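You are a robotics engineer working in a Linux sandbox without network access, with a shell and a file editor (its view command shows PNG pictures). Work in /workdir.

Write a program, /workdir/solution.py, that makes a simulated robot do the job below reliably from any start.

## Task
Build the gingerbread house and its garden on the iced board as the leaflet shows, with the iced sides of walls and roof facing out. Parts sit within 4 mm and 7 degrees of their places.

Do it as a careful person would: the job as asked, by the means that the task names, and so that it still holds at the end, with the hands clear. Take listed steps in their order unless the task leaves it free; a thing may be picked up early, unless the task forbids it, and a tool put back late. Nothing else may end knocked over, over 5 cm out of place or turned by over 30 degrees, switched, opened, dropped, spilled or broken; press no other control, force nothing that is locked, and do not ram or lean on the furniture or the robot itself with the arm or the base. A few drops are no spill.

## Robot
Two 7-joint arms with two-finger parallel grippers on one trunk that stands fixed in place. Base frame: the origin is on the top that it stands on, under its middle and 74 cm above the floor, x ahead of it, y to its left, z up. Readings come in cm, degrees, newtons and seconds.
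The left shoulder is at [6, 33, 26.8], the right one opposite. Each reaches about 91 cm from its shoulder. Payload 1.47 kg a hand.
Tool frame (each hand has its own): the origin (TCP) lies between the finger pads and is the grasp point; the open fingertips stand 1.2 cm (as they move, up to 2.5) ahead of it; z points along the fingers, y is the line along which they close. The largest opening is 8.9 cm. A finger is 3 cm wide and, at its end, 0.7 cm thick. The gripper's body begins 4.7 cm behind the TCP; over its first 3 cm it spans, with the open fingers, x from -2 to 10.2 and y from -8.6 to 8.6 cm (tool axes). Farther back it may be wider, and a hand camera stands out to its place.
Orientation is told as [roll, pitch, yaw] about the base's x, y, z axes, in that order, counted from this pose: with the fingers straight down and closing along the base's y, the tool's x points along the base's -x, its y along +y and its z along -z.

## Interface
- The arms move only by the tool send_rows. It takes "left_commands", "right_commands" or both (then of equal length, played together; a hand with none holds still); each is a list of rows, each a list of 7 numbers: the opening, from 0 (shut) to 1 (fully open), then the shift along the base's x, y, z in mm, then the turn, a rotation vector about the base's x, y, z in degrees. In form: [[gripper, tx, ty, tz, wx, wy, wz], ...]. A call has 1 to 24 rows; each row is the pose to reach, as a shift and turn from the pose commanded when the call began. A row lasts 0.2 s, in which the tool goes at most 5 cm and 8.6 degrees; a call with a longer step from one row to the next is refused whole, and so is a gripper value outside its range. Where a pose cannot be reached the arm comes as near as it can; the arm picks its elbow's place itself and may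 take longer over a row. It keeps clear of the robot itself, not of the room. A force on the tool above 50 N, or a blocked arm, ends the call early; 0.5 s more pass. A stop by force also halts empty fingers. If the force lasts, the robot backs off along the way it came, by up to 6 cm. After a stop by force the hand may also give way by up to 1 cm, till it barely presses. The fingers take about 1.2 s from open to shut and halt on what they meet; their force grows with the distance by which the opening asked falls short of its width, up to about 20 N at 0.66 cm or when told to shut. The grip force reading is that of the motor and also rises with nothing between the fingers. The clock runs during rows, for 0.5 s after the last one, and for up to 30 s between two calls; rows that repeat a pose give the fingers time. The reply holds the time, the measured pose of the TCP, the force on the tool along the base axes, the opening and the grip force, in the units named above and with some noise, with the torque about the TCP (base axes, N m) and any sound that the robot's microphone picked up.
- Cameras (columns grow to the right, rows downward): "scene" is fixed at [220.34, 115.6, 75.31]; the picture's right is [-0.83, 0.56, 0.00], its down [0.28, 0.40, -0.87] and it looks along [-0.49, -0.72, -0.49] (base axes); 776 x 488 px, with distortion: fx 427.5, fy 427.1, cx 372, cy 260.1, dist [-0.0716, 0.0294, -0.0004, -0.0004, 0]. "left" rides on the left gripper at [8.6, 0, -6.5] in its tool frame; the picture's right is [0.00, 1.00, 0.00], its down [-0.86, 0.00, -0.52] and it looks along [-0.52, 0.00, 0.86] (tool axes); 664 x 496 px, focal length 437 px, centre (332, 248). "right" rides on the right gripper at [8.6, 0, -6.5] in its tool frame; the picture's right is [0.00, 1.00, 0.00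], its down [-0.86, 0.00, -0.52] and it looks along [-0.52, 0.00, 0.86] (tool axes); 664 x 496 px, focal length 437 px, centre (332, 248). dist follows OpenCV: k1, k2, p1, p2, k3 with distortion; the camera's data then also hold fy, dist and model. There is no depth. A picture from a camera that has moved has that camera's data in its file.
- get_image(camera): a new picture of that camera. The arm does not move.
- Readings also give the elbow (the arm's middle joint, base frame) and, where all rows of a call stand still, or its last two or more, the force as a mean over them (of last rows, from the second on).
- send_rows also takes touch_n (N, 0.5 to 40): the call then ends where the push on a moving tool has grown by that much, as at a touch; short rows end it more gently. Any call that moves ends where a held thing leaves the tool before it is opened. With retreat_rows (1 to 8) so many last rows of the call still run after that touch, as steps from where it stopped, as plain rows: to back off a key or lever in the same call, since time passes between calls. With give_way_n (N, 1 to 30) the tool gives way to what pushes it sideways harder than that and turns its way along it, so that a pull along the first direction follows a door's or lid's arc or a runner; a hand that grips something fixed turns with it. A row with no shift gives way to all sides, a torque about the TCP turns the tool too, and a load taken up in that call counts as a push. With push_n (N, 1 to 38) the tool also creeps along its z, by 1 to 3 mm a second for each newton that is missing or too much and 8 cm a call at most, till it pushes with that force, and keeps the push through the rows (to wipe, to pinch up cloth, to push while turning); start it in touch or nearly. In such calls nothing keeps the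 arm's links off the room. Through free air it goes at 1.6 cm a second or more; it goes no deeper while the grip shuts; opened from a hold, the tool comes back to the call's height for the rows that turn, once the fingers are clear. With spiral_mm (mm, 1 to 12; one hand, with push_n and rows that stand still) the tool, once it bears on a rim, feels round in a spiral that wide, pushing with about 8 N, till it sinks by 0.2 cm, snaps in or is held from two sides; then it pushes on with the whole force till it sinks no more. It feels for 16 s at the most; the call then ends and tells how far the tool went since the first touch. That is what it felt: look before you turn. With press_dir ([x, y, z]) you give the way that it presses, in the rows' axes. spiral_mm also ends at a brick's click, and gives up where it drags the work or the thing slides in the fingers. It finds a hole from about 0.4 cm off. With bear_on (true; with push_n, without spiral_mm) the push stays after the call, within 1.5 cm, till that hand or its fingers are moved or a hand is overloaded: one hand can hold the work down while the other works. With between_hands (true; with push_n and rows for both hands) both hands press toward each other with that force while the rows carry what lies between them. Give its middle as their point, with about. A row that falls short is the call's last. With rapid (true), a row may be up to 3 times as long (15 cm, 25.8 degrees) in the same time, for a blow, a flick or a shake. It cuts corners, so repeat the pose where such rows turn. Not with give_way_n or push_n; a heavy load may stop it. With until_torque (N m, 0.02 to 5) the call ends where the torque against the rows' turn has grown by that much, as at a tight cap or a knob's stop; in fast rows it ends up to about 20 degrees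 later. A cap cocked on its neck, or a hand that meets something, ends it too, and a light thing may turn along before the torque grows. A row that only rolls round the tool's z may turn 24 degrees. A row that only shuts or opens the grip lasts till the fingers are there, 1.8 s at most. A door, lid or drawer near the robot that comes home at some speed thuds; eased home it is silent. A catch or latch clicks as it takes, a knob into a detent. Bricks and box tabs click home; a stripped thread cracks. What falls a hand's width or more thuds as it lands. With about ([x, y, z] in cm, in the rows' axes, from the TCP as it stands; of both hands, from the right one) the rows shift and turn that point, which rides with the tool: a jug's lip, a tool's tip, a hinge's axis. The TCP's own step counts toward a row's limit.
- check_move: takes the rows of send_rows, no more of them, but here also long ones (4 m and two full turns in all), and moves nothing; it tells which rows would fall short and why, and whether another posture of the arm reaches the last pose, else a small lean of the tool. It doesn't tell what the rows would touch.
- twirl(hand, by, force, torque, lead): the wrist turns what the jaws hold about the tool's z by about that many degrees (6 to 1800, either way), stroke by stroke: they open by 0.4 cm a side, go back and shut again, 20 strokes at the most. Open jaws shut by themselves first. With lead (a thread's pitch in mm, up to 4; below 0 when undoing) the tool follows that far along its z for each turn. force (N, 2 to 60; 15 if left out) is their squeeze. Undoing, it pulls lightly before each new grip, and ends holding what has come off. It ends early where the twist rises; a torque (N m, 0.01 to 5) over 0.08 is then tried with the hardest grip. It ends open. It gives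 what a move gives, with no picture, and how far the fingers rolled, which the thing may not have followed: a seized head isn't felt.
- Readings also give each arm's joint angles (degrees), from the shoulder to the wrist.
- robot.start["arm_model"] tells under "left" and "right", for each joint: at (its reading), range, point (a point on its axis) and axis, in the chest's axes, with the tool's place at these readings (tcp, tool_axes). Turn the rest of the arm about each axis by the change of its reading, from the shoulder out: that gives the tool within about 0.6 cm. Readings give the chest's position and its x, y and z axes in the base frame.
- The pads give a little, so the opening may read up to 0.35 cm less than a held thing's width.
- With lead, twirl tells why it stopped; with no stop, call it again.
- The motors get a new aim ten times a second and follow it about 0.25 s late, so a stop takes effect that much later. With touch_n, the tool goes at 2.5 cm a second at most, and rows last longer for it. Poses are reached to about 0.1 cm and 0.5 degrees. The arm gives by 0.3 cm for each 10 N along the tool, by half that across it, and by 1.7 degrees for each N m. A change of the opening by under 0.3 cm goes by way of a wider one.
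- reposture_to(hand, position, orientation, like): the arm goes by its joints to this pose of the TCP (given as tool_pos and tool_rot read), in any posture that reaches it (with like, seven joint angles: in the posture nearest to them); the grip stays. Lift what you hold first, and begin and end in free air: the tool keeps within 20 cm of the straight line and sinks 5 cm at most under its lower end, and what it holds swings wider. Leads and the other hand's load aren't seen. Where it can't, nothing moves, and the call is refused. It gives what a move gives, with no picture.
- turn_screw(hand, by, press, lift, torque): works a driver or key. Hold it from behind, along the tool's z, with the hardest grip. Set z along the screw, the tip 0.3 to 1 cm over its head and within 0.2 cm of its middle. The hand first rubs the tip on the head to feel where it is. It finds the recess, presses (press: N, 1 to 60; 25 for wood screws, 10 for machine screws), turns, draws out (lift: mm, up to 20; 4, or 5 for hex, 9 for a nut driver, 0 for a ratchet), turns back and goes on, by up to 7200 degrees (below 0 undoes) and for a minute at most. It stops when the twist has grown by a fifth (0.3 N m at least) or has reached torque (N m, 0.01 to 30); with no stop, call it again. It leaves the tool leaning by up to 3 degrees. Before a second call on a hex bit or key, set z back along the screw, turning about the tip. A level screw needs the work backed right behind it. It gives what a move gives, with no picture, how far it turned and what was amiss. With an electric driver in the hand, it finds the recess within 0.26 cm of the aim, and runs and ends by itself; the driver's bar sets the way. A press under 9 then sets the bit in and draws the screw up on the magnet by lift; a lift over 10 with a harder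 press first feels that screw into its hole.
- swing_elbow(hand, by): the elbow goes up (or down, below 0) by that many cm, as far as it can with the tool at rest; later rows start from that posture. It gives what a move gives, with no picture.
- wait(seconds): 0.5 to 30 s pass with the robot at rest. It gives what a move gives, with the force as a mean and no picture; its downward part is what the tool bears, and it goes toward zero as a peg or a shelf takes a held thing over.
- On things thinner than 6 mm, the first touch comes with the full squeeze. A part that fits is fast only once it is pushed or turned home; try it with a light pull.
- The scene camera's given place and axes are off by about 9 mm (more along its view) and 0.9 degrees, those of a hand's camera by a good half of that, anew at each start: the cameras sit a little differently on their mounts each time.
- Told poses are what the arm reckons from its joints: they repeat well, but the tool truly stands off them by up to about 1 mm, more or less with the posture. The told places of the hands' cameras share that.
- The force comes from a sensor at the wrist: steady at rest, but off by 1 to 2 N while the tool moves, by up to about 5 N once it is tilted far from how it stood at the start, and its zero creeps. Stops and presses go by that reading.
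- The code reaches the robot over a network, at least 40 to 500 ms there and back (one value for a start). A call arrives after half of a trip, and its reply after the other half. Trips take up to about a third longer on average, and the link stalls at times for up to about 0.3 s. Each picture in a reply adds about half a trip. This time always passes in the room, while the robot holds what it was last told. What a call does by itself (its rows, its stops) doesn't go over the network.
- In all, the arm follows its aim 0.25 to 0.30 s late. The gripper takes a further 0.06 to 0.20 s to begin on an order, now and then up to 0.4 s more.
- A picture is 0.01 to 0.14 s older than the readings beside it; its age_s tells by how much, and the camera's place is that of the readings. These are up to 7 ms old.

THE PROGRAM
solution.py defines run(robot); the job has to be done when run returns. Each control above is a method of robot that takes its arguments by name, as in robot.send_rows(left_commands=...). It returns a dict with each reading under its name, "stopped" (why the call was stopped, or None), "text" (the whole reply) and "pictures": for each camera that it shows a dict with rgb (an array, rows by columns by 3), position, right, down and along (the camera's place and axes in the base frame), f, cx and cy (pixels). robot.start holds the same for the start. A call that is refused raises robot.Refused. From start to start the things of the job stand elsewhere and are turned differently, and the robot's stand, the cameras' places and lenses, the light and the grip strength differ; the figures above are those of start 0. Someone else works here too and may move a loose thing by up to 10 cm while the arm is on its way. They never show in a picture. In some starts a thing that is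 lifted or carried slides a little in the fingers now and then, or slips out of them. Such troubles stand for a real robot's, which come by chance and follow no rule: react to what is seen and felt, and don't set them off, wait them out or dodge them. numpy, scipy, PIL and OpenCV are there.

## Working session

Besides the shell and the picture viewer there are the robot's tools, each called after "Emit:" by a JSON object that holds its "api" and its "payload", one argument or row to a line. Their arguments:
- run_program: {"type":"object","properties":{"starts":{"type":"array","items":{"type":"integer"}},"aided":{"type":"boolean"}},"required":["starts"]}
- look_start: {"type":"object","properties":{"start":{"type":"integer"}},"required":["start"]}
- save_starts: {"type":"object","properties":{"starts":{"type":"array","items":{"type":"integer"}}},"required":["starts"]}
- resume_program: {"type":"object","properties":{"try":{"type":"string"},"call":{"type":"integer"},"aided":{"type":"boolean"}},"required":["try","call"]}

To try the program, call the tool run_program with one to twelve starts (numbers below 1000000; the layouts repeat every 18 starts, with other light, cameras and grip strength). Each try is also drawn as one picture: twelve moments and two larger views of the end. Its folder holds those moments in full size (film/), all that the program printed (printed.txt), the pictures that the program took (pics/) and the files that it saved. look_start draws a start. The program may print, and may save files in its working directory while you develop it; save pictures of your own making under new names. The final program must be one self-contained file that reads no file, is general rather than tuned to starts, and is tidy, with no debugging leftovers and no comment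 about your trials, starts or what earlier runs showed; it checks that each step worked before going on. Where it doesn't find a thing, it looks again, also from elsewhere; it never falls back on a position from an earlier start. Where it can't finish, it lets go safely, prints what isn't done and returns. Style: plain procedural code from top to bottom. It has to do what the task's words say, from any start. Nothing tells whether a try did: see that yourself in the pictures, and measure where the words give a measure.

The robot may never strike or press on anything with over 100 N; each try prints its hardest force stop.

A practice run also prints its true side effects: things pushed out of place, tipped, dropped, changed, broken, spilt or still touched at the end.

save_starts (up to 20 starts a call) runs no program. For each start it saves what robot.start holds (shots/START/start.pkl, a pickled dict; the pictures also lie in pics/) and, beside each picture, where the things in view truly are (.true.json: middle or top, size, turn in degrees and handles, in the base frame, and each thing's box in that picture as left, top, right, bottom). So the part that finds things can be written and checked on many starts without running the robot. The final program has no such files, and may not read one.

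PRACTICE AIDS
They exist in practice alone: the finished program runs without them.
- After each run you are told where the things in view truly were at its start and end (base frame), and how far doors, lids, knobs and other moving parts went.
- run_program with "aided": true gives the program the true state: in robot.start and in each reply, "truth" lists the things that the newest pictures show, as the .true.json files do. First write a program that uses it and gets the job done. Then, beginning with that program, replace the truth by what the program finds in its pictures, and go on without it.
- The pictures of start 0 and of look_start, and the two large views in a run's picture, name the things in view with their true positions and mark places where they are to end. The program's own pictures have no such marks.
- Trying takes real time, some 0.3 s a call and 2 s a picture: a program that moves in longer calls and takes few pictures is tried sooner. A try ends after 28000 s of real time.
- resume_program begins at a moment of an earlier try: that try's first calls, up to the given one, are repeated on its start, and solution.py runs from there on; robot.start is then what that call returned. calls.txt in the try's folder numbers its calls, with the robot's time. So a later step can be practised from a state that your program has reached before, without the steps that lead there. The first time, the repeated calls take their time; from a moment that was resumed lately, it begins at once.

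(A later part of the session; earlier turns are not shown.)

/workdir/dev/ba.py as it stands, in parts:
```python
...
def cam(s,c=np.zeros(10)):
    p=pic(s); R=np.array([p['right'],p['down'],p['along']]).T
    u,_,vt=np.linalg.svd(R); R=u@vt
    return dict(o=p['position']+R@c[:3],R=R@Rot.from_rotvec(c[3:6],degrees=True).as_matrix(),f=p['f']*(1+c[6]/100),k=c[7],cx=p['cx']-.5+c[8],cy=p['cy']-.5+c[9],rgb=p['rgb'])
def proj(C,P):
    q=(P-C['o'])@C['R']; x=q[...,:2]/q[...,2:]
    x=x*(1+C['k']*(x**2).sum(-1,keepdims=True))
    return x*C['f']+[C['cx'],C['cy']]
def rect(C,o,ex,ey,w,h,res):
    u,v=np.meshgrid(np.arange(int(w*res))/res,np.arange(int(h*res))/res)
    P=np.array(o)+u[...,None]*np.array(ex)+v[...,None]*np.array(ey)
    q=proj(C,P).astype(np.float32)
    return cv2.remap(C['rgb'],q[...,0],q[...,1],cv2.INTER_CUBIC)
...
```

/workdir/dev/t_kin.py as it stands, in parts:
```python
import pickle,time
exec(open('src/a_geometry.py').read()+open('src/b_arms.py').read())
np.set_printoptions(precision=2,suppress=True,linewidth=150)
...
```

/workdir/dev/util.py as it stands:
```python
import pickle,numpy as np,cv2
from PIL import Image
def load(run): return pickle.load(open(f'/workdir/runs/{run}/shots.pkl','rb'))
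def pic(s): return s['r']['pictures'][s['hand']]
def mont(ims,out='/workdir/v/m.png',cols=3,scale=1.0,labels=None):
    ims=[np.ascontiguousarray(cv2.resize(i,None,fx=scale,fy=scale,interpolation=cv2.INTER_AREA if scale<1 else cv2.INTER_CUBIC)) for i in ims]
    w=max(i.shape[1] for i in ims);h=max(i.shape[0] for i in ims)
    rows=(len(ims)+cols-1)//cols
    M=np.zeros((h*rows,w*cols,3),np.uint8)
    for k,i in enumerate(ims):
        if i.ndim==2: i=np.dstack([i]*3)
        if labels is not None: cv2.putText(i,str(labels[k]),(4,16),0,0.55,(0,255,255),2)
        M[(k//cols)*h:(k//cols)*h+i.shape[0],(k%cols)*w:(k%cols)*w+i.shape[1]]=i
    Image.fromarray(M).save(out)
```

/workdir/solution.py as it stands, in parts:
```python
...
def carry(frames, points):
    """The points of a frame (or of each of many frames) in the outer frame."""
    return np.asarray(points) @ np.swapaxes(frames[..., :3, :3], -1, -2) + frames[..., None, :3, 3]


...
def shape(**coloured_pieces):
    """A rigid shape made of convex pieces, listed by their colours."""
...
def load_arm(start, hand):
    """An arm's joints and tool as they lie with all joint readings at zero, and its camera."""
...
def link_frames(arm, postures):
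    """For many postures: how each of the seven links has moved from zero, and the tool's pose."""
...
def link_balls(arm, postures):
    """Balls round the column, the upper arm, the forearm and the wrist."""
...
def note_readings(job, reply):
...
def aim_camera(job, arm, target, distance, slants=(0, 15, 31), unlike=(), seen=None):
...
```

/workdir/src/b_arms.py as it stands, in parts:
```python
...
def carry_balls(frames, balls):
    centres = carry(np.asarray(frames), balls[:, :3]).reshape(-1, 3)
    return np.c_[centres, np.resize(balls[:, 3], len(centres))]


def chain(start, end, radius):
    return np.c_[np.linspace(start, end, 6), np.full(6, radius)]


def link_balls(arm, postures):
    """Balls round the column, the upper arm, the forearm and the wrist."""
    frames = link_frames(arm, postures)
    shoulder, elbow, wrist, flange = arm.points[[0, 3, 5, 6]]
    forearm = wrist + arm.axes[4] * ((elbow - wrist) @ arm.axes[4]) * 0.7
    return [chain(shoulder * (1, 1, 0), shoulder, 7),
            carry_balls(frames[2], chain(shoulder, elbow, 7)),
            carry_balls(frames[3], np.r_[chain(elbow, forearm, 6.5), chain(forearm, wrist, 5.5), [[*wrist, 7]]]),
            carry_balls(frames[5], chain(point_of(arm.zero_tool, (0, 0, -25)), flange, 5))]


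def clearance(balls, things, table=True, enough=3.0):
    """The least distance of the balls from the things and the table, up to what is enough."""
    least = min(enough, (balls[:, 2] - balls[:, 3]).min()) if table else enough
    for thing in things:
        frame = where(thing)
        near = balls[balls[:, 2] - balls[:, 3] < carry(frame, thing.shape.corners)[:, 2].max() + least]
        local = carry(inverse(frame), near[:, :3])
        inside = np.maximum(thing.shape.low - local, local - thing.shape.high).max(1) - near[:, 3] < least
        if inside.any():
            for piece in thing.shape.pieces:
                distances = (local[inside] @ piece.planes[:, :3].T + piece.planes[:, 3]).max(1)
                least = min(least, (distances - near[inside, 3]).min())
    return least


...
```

View /workdir/runs/005_start0/film.png

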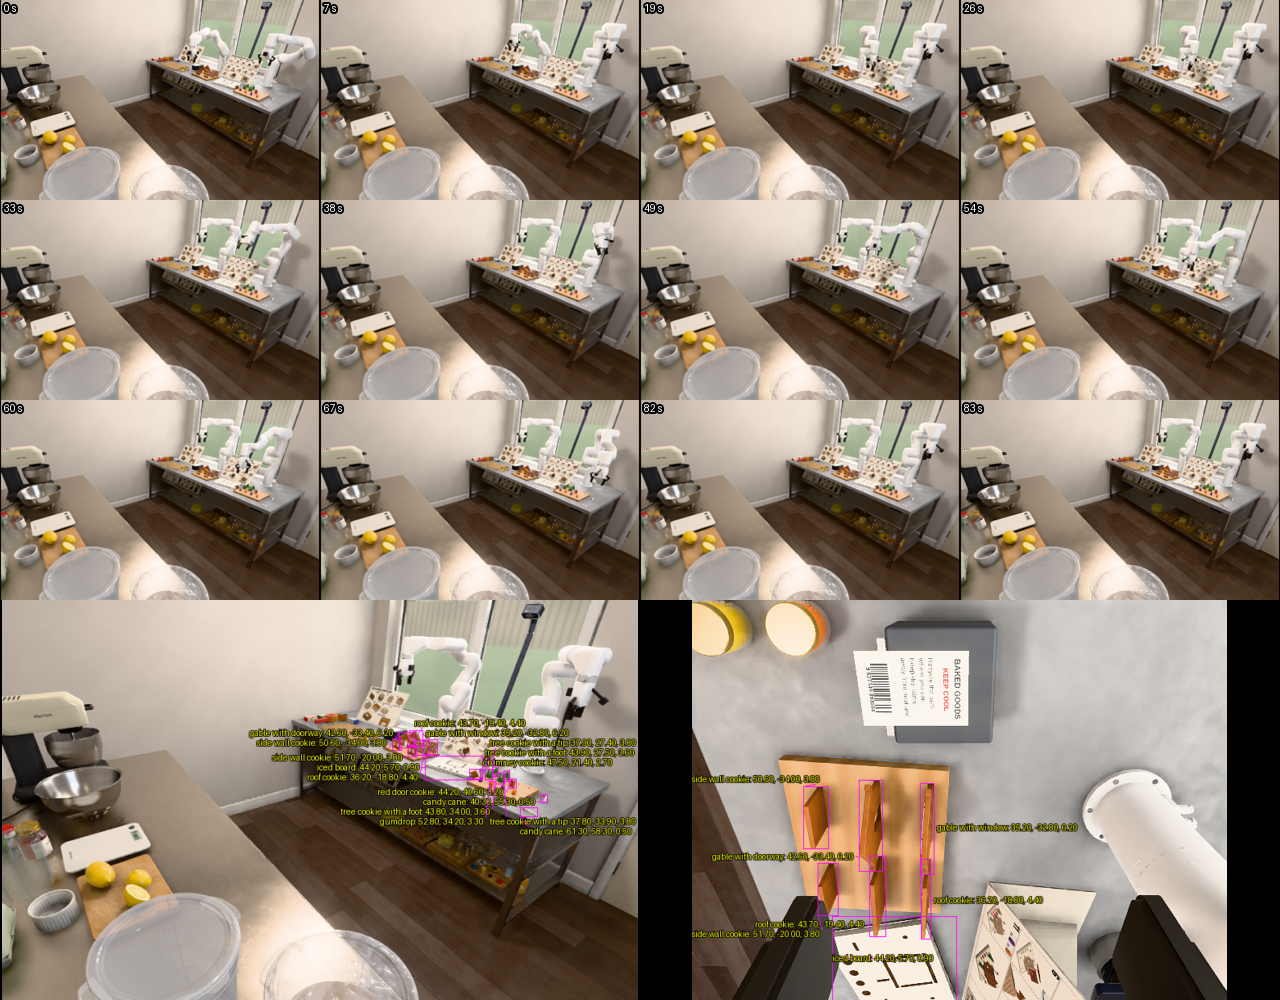

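```bash
cd /workdir && sed -n 22,34p runs/005_start0/calls.txt; python3 - <<'E'
import sys; sys.path.insert(0,'dev')
from util import *
np.set_printoptions(precision=1,suppress=True,linewidth=150)
ims=[]
for r in('005_start0','005_start8'):
    L=pickle.load(open(f'runs/{r}/log.pkl','rb'))['log']
    for l in L:
        if r[-1]=='0':print(l['name'],l['hand'],l['tool'][:3,3],l['q'])
    ims+=[cv2.imdecode(l['pic']['rgb'],1) for l in L if l['name']=='survey']
mont(ims,cols=4,scale=.6)
E
```

```text
22 35.5 s get_image
23 38.3 s reposture_to
24 40.8 s reposture_to
25 40.9 s get_image
26 43.5 s reposture_to
27 43.6 s get_image
28 48.7 s reposture_to
29 50.2 s reposture_to
30 50.4 s get_image
31 53.5 s reposture_to
32 53.8 s get_image
33 56.9 s reposture_to
34 57.0 s get_image
survey right [ 48.1 -45.5  42.1] [-36.5  -8.7   2.6 100.1  31.6  90.9 -94.1]
survey right [ 45.1 -14.   42.1] [  1.6 -15.    6.7 107.2  32.7  84.  -84.2]
survey right [ 24.1 -11.5  42.1] [ 27.8 -39.5  -3.3 124.7  29.   96.4 -91.6]
cal right [44.2  5.7 19. ] [  40.4   15.9    5.5  103.3   -1.7   60.8 -109.3]
cal right [44.2  5.7 19. ] [ 45.5  15.9  -0.2 103.2   0.   61.   -0.5]
cal right [44.2  5.6 19. ] [ 42.7  15.8   2.9 103.3  -0.8  60.9 110. ]
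survey left [44.  14.9 42. ] [ 17.1 -31.7  11.7 125.   -9.5  58.9  31.6]
survey left [44.6 43.8 42. ] [ -8.4 -36.6  -1.8 129.1 -12.9  58.7  23.6]
survey left [26.1 48.6 42. ] [-23.3 -39.1   9.2 123.2 -25.  102.   99.7]
survey left [12.6  9.9 42. ] [ 44.1 -43.1  33.2 118.3  -8.9 104.6  96.6]
cal left [44.2  5.7 19. ] [  26.     2.3    9.7  120.8   -0.4   56.8 -110. ]
cal left [44.2  5.7 19. ] [ 27.3   2.3   8.4 120.8  -0.6  56.9   0.1]
cal left [44.1  5.7 19. ] [ 28.7   2.3   7.1 120.7  -0.3  57.1 109.9]
chimney cookie left [48.6 23.2 20.1] [  6.3  -6.3  11.1 129.5 -11.6  54.7  84. ]
chimney cookie left [52.1 18.6 19.4] [  7.4   4.6  10.2 117.3  -1.   58.2 -11.7]
candy cane left [42.3 55.2 17.8] [-23.  -11.  -10.7 140.    6.4  41.7 -38.5]
candy cane left [40.2 49.9 17.2] [ -15.1  -13.   -10.9  140.2   -3.1   52.6 -113.9]
candy cane left [63.  57.3 17.9] [-24.4  26.8  -1.9  91.1  12.   56.6 -62.1]
candy cane left [58.6 53.7 17.1] [ -21.2   20.9   -0.3   99.2    0.2   59.9 -141.7]
```

View /workdir/v/m.png

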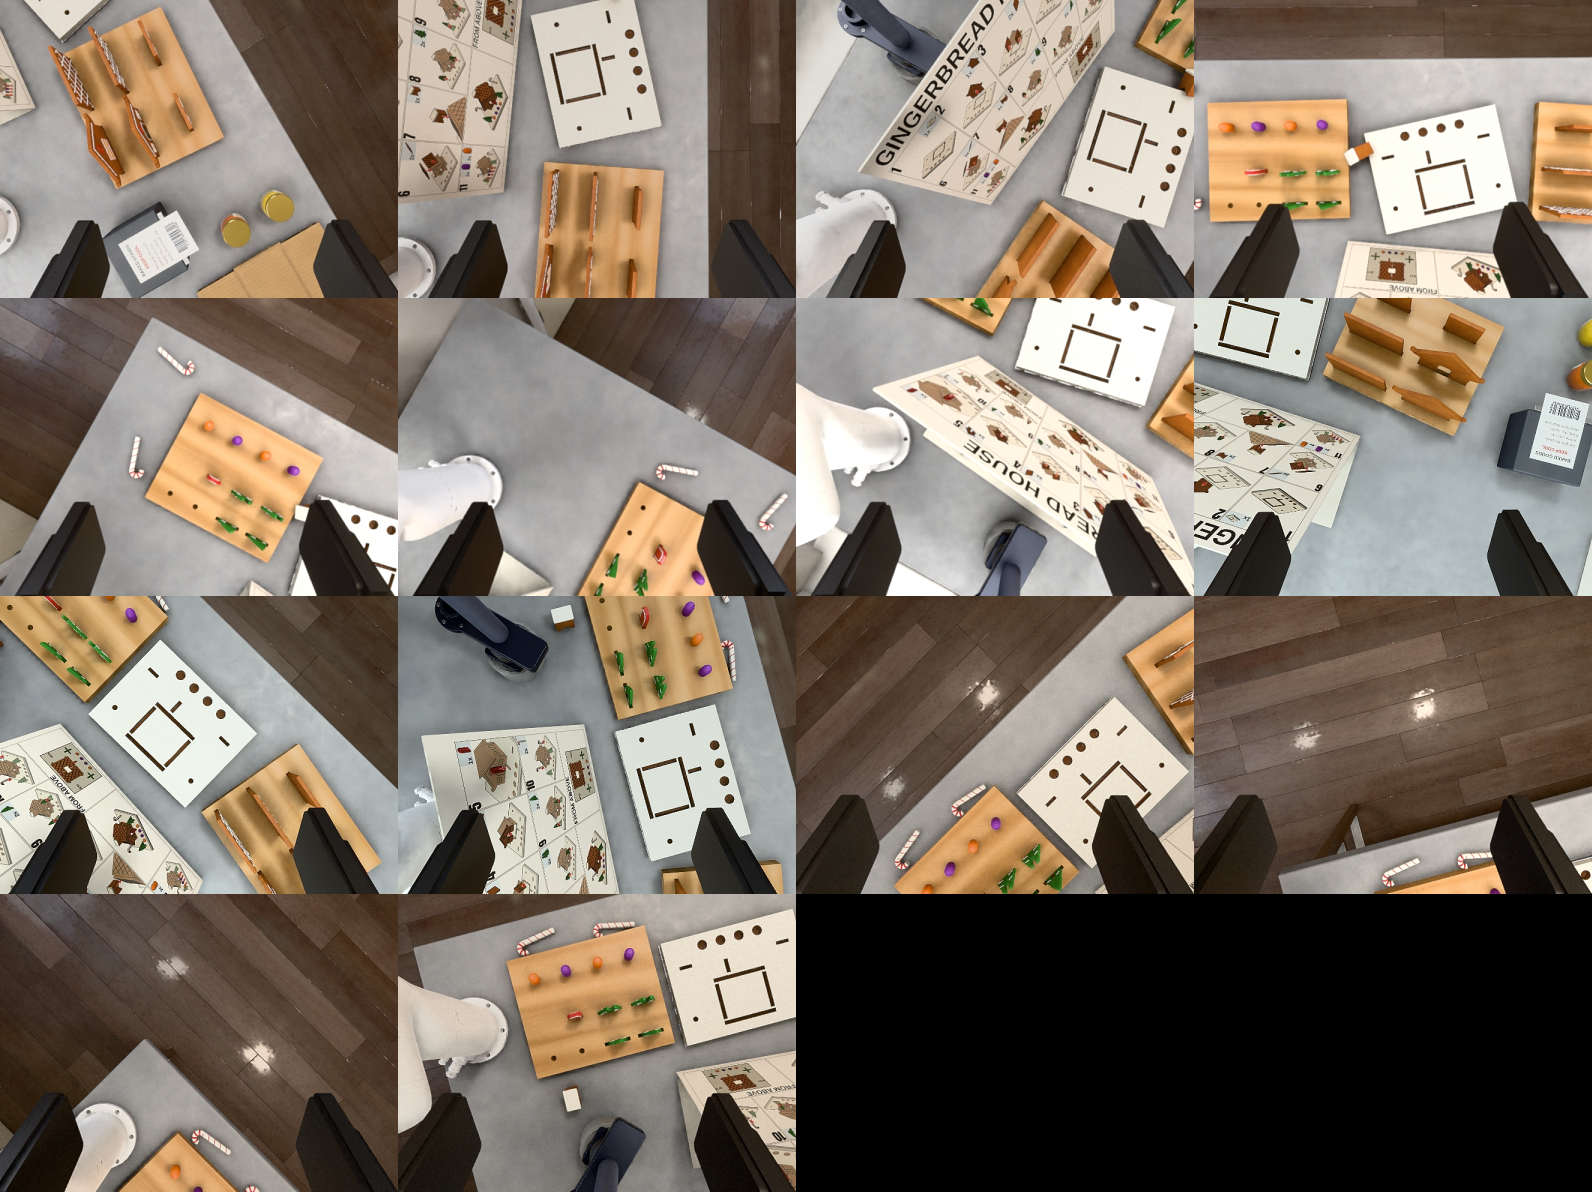

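```bash
cd /workdir && cat > dev/t2.py <<'E'
import sys; sys.path.insert(0,'dev')
from meas import *
exec(open('solution.py').read())
D=pickle.load(open('runs/005_start0/log.pkl','rb'));L=D['log'];d=D['start']
job=SimpleNamespace(arms=[load_arm(d,h) for h in('left','right')],things=[]);note_readings(job,d)
a=job.arms[0];a.posture=L[7]['q'];job.arms[1].posture=L[0]['q']
def travel(job,arm,q):
    print(q,carry(link_frames(arm,[q])[2],arm.points[2:4]),np.vstack(link_balls(arm,[q]))[:,0].min());return True
aim_camera(job,a,np.array([24,52,0.]),52)
print(L[8]['q'],carry(link_frames(a,[L[8]['q'],L[7]['q']])[2],a.points[2:4]))
def cc(l):
    p=dict(l['pic']);p['rgb']=cv2.imdecode(p['rgb'],1);return cam(dict(hand='x',r=dict(pictures=dict(x=p))))
L8=pickle.load(open('runs/005_start8/log.pkl','rb'))['log']
ims=[]
for l,z in((L[2],0),(L8[2],0),(L8[2],9),(L[9],26.5),(L[2],9),(L8[9],9)):
    im=rect(cc(l),[-25,40,z],[1,0,0],[0,-1,0],50,65,10)
    for v in range(-20,41,10):
        cv2.line(im,((v+25)*10,0),((v+25)*10,999),(0,255,255) if v else (255,0,0));cv2.line(im,(0,(40-v)*10),(999,(40-v)*10),(0,255,255) if v else (255,0,0))
    ims.append(im)
import glob
for f in ('05','11'):
    im=np.array(Image.open(glob.glob(f'runs/005_start0/film/{f}*')[0]).convert('RGB'));h,w=im.shape[:2];ims.append(cv2.resize(im[0:int(h*.5),int(w*.74):],(500,650),interpolation=cv2.INTER_CUBIC))
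mont(ims,cols=4,scale=.85)
E
python3 dev/t2.py
```

```text
[-20.961 -56.449   6.237 134.527 -24.316  91.804  70.   ] [[[-16.81   24.252  42.983]
  [-13.915  24.753  47.344]]] -13.91456180357983
[-23.3 -39.1   9.2 123.2 -25.  102.   99.7] [[[-10.979  25.677  49.528]
  [ -6.952  26.5    52.807]]

 [[-11.291  30.434  50.312]
  [ -7.145  31.217  53.451]]]
```

View /workdir/v/m.png

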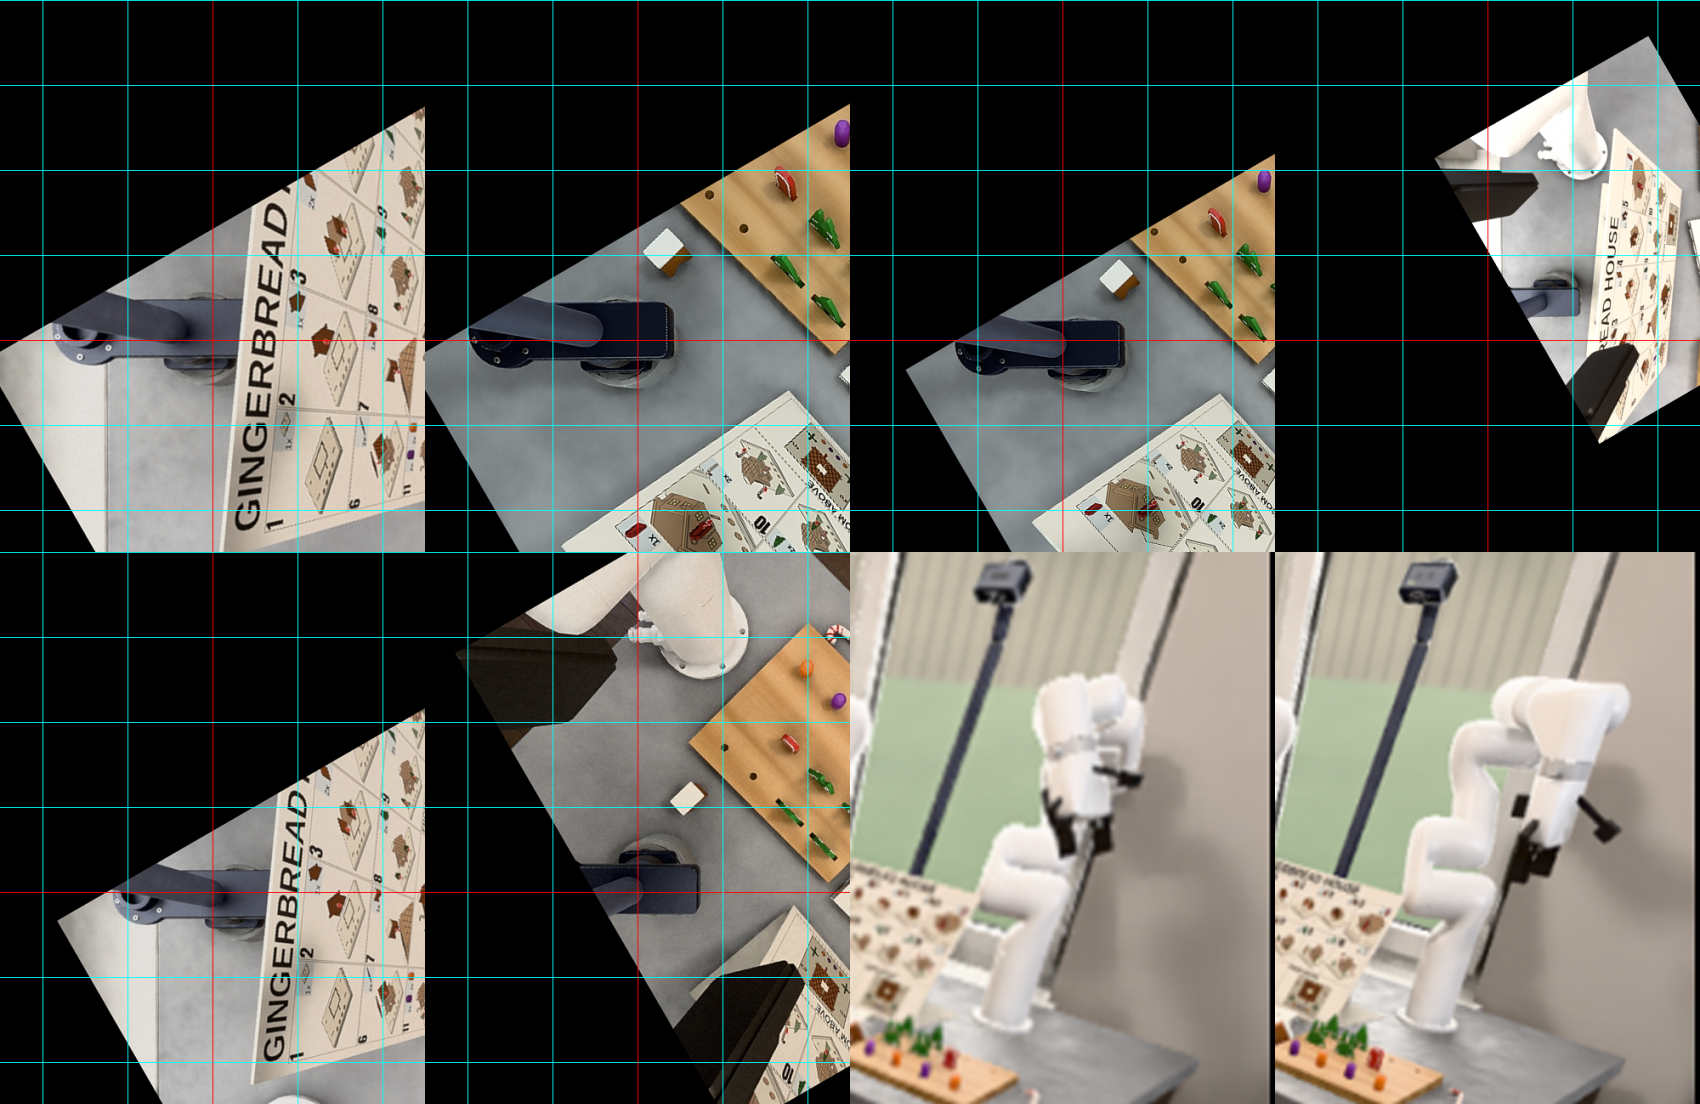

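```bash
cd /workdir && python3 - <<'E'
s=open('src/b_arms.py').read()
a=s.index('def link_balls');b=s.index('def clearance')
s=s[:a]+'''def link_balls(arm, postures):
    """Balls round the column, the upper arm, the forearm and the wrist, with the motors at their sides."""
    frames = link_frames(arm, postures)
    shoulder, elbow, wrist, flange = arm.points[[0, 3, 5, 6]]
    upper_arm, forearm = shoulder + 20 * Z, wrist - 25 * Z
    return [chain(shoulder * (1, 1, 0), shoulder, 6.5),
            np.r_[carry_balls(frames[0], chain(shoulder, shoulder - 8.5 * Y, 5.5)),
                  carry_balls(frames[2], np.r_[chain(shoulder, upper_arm, 5), chain(elbow, elbow + 7 * Y, 5)])],
            carry_balls(frames[3], chain(forearm, wrist, 5)),
            carry_balls(frames[5], np.r_[chain(wrist - 4 * Y, wrist + 4 * Y, 5), chain(flange - 11 * Z, flange, 4.5)])]


'''+s[b:]
open('src/b_arms.py','w').write(s)
E
cat > dev/t2.py <<'E'
import sys; sys.path.insert(0,'dev')
from meas import *
exec(open('src/a_geometry.py').read()+open('src/b_arms.py').read())
ims=[]
for s in range(18):
    d=pickle.load(open(f'shots/{s}/start.pkl','rb'));print(s,d['left_joint angles'],d['left_elbow'],d['right_joint angles'])
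    if s not in(0,2,8,12,13,10):continue
    job=SimpleNamespace(arms=[load_arm(d,h) for h in('left','right')],things=[]);note_readings(job,d)
    c=cam(dict(hand='scene',r=d));c['k']=-.065
    im=cv2.resize(c['rgb'],None,fx=3,fy=3,interpolation=cv2.INTER_CUBIC)
    for a in job.arms:
        for B in link_balls(a,[a.posture]):
            for b in B[[i for i in range(len(B)) if i%6 in(0,5)]]:
                q=proj(c,b[:3])*3+1;r=b[3]*c['f']*3/((b[:3]-c['o'])@c['R'][:,2]);cv2.circle(im,tuple(q.astype(int)),int(r),(255,0,0) if a.hand=='left' else (0,0,255))
    q=(proj(c,np.array([22,10,35.]))*3).astype(int);im=np.pad(im,((400,400),(400,400),(0,0)));ims.append(im[q[1]+400-280:q[1]+400+280,q[0]+400-330:q[0]+400+330])
mont(ims,cols=3,scale=.85)
E
python3 dev/t2.py
```

```text
0 [58.1, -64.4, -35.5, 140.9, -31.9, 97.3, -143.5] [-4.38, 55.51, 43.3] [-35.8, 36.8, 50.9, 81.2, -28.6, 75.5, -163.5]
1 [-42.6, -23.8, 19.2, 132.6, 8.2, 70.2, 152.3] [1.79, 26.79, 55.61] [30.5, 9.9, 10.9, 87.8, -1.9, 82.5, -138.5]
2 [80.2, -45.8, -57.2, 126.0, -37.3, 84.6, -142.9] [7.09, 52.5, 49.31] [25.7, 8.1, 14.2, 100.8, -2.1, 71.3, -139.6]
3 [-41.2, -16.3, 20.1, 124.3, 5.8, 71.2, 156.3] [4.51, 29.3, 56.29] [30.4, 11.7, 11.5, 100.5, -2.5, 68.1, -137.3]
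4 [69.8, -41.3, -41.3, 129.7, -26.0, 84.5, -140.9] [3.6, 49.6, 51.4] [104.8, -39.2, -88.3, 111.0, -41.0, 74.8, -150.3]
5 [-39.2, -12.2, 22.2, 121.2, 4.8, 70.2, 160.8] [6.12, 30.52, 56.48] [27.0, 16.8, 14.5, 82.0, -4.2, 81.7, -138.4]
6 [-45.2, -39.3, 18.8, 128.7, 11.8, 89.1, 149.4] [-3.22, 21.4, 52.6] [42.6, 18.7, 4.3, 81.2, -1.4, 80.1, -133.1]
7 [39.8, -32.4, -21.7, 132.2, -11.7, 78.6, -156.4] [-1.59, 41.89, 54.19] [28.9, 7.2, 10.4, 97.7, -1.4, 75.2, -140.4]
8 [41.7, -26.8, -29.5, 129.1, -13.2, 75.1, -161.5] [0.9, 41.0, 55.01] [26.1, -2.1, 5.8, 111.8, 0.2, 70.4, -148.2]
9 [-44.4, -22.2, 17.9, 123.0, 6.8, 78.2, 150.8] [2.5, 27.31, 55.8] [29.5, 8.8, 10.8, 99.4, -1.7, 71.9, -139.3]
10 [-86.2, -16.0, 16.1, 119.5, 4.5, 75.9, 108.2] [7.2, 29.7, 56.4] [32.6, 11.1, 9.5, 95.2, -1.9, 73.8, -137.5]
11 [-1.8, -15.0, -15.3, 128.2, -4.2, 66.4, 165.1] [3.29, 34.31, 56.4] [42.5, 1.8, 5.0, 100.6, -0.2, 77.6, -132.4]
12 [-41.7, -16.2, 17.7, 128.1, 5.2, 67.4, 153.3] [4.61, 29.62, 56.3] [43.6, 7.7, -5.3, 89.2, 0.7, 83.1, -141.7]
13 [80.0, -44.7, -45.2, 125.2, -29.8, 89.7, -135.4] [6.59, 51.39, 50.22] [54.8, -15.7, -15.8, 120.4, -4.4, 74.7, -139.3]
14 [37.1, -24.8, -17.2, 130.3, -7.4, 73.6, -156.5] [0.79, 38.89, 55.5] [83.6, -17.3, -53.0, 125.1, -15.1, 66.1, -142.0]
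15 [-8.2, -12.9, -15.0, 126.6, -3.5, 66.0, 158.6] [4.2, 34.09, 56.49] [32.8, 11.4, 9.4, 85.2, -1.8, 83.6, -137.6]
16 [79.5, -49.7, -44.7, 127.8, -32.4, 91.9, -134.3] [5.99, 53.3, 48.61] [27.0, -1.1, 5.5, 112.5, 0.1, 68.5, -147.5]
17 [81.8, -47.7, -44.6, 123.9, -31.5, 93.5, -133.9] [6.89, 52.5, 49.3] [27.2, -1.1, 5.4, 111.2, 0.1, 69.9, -147.4]
```

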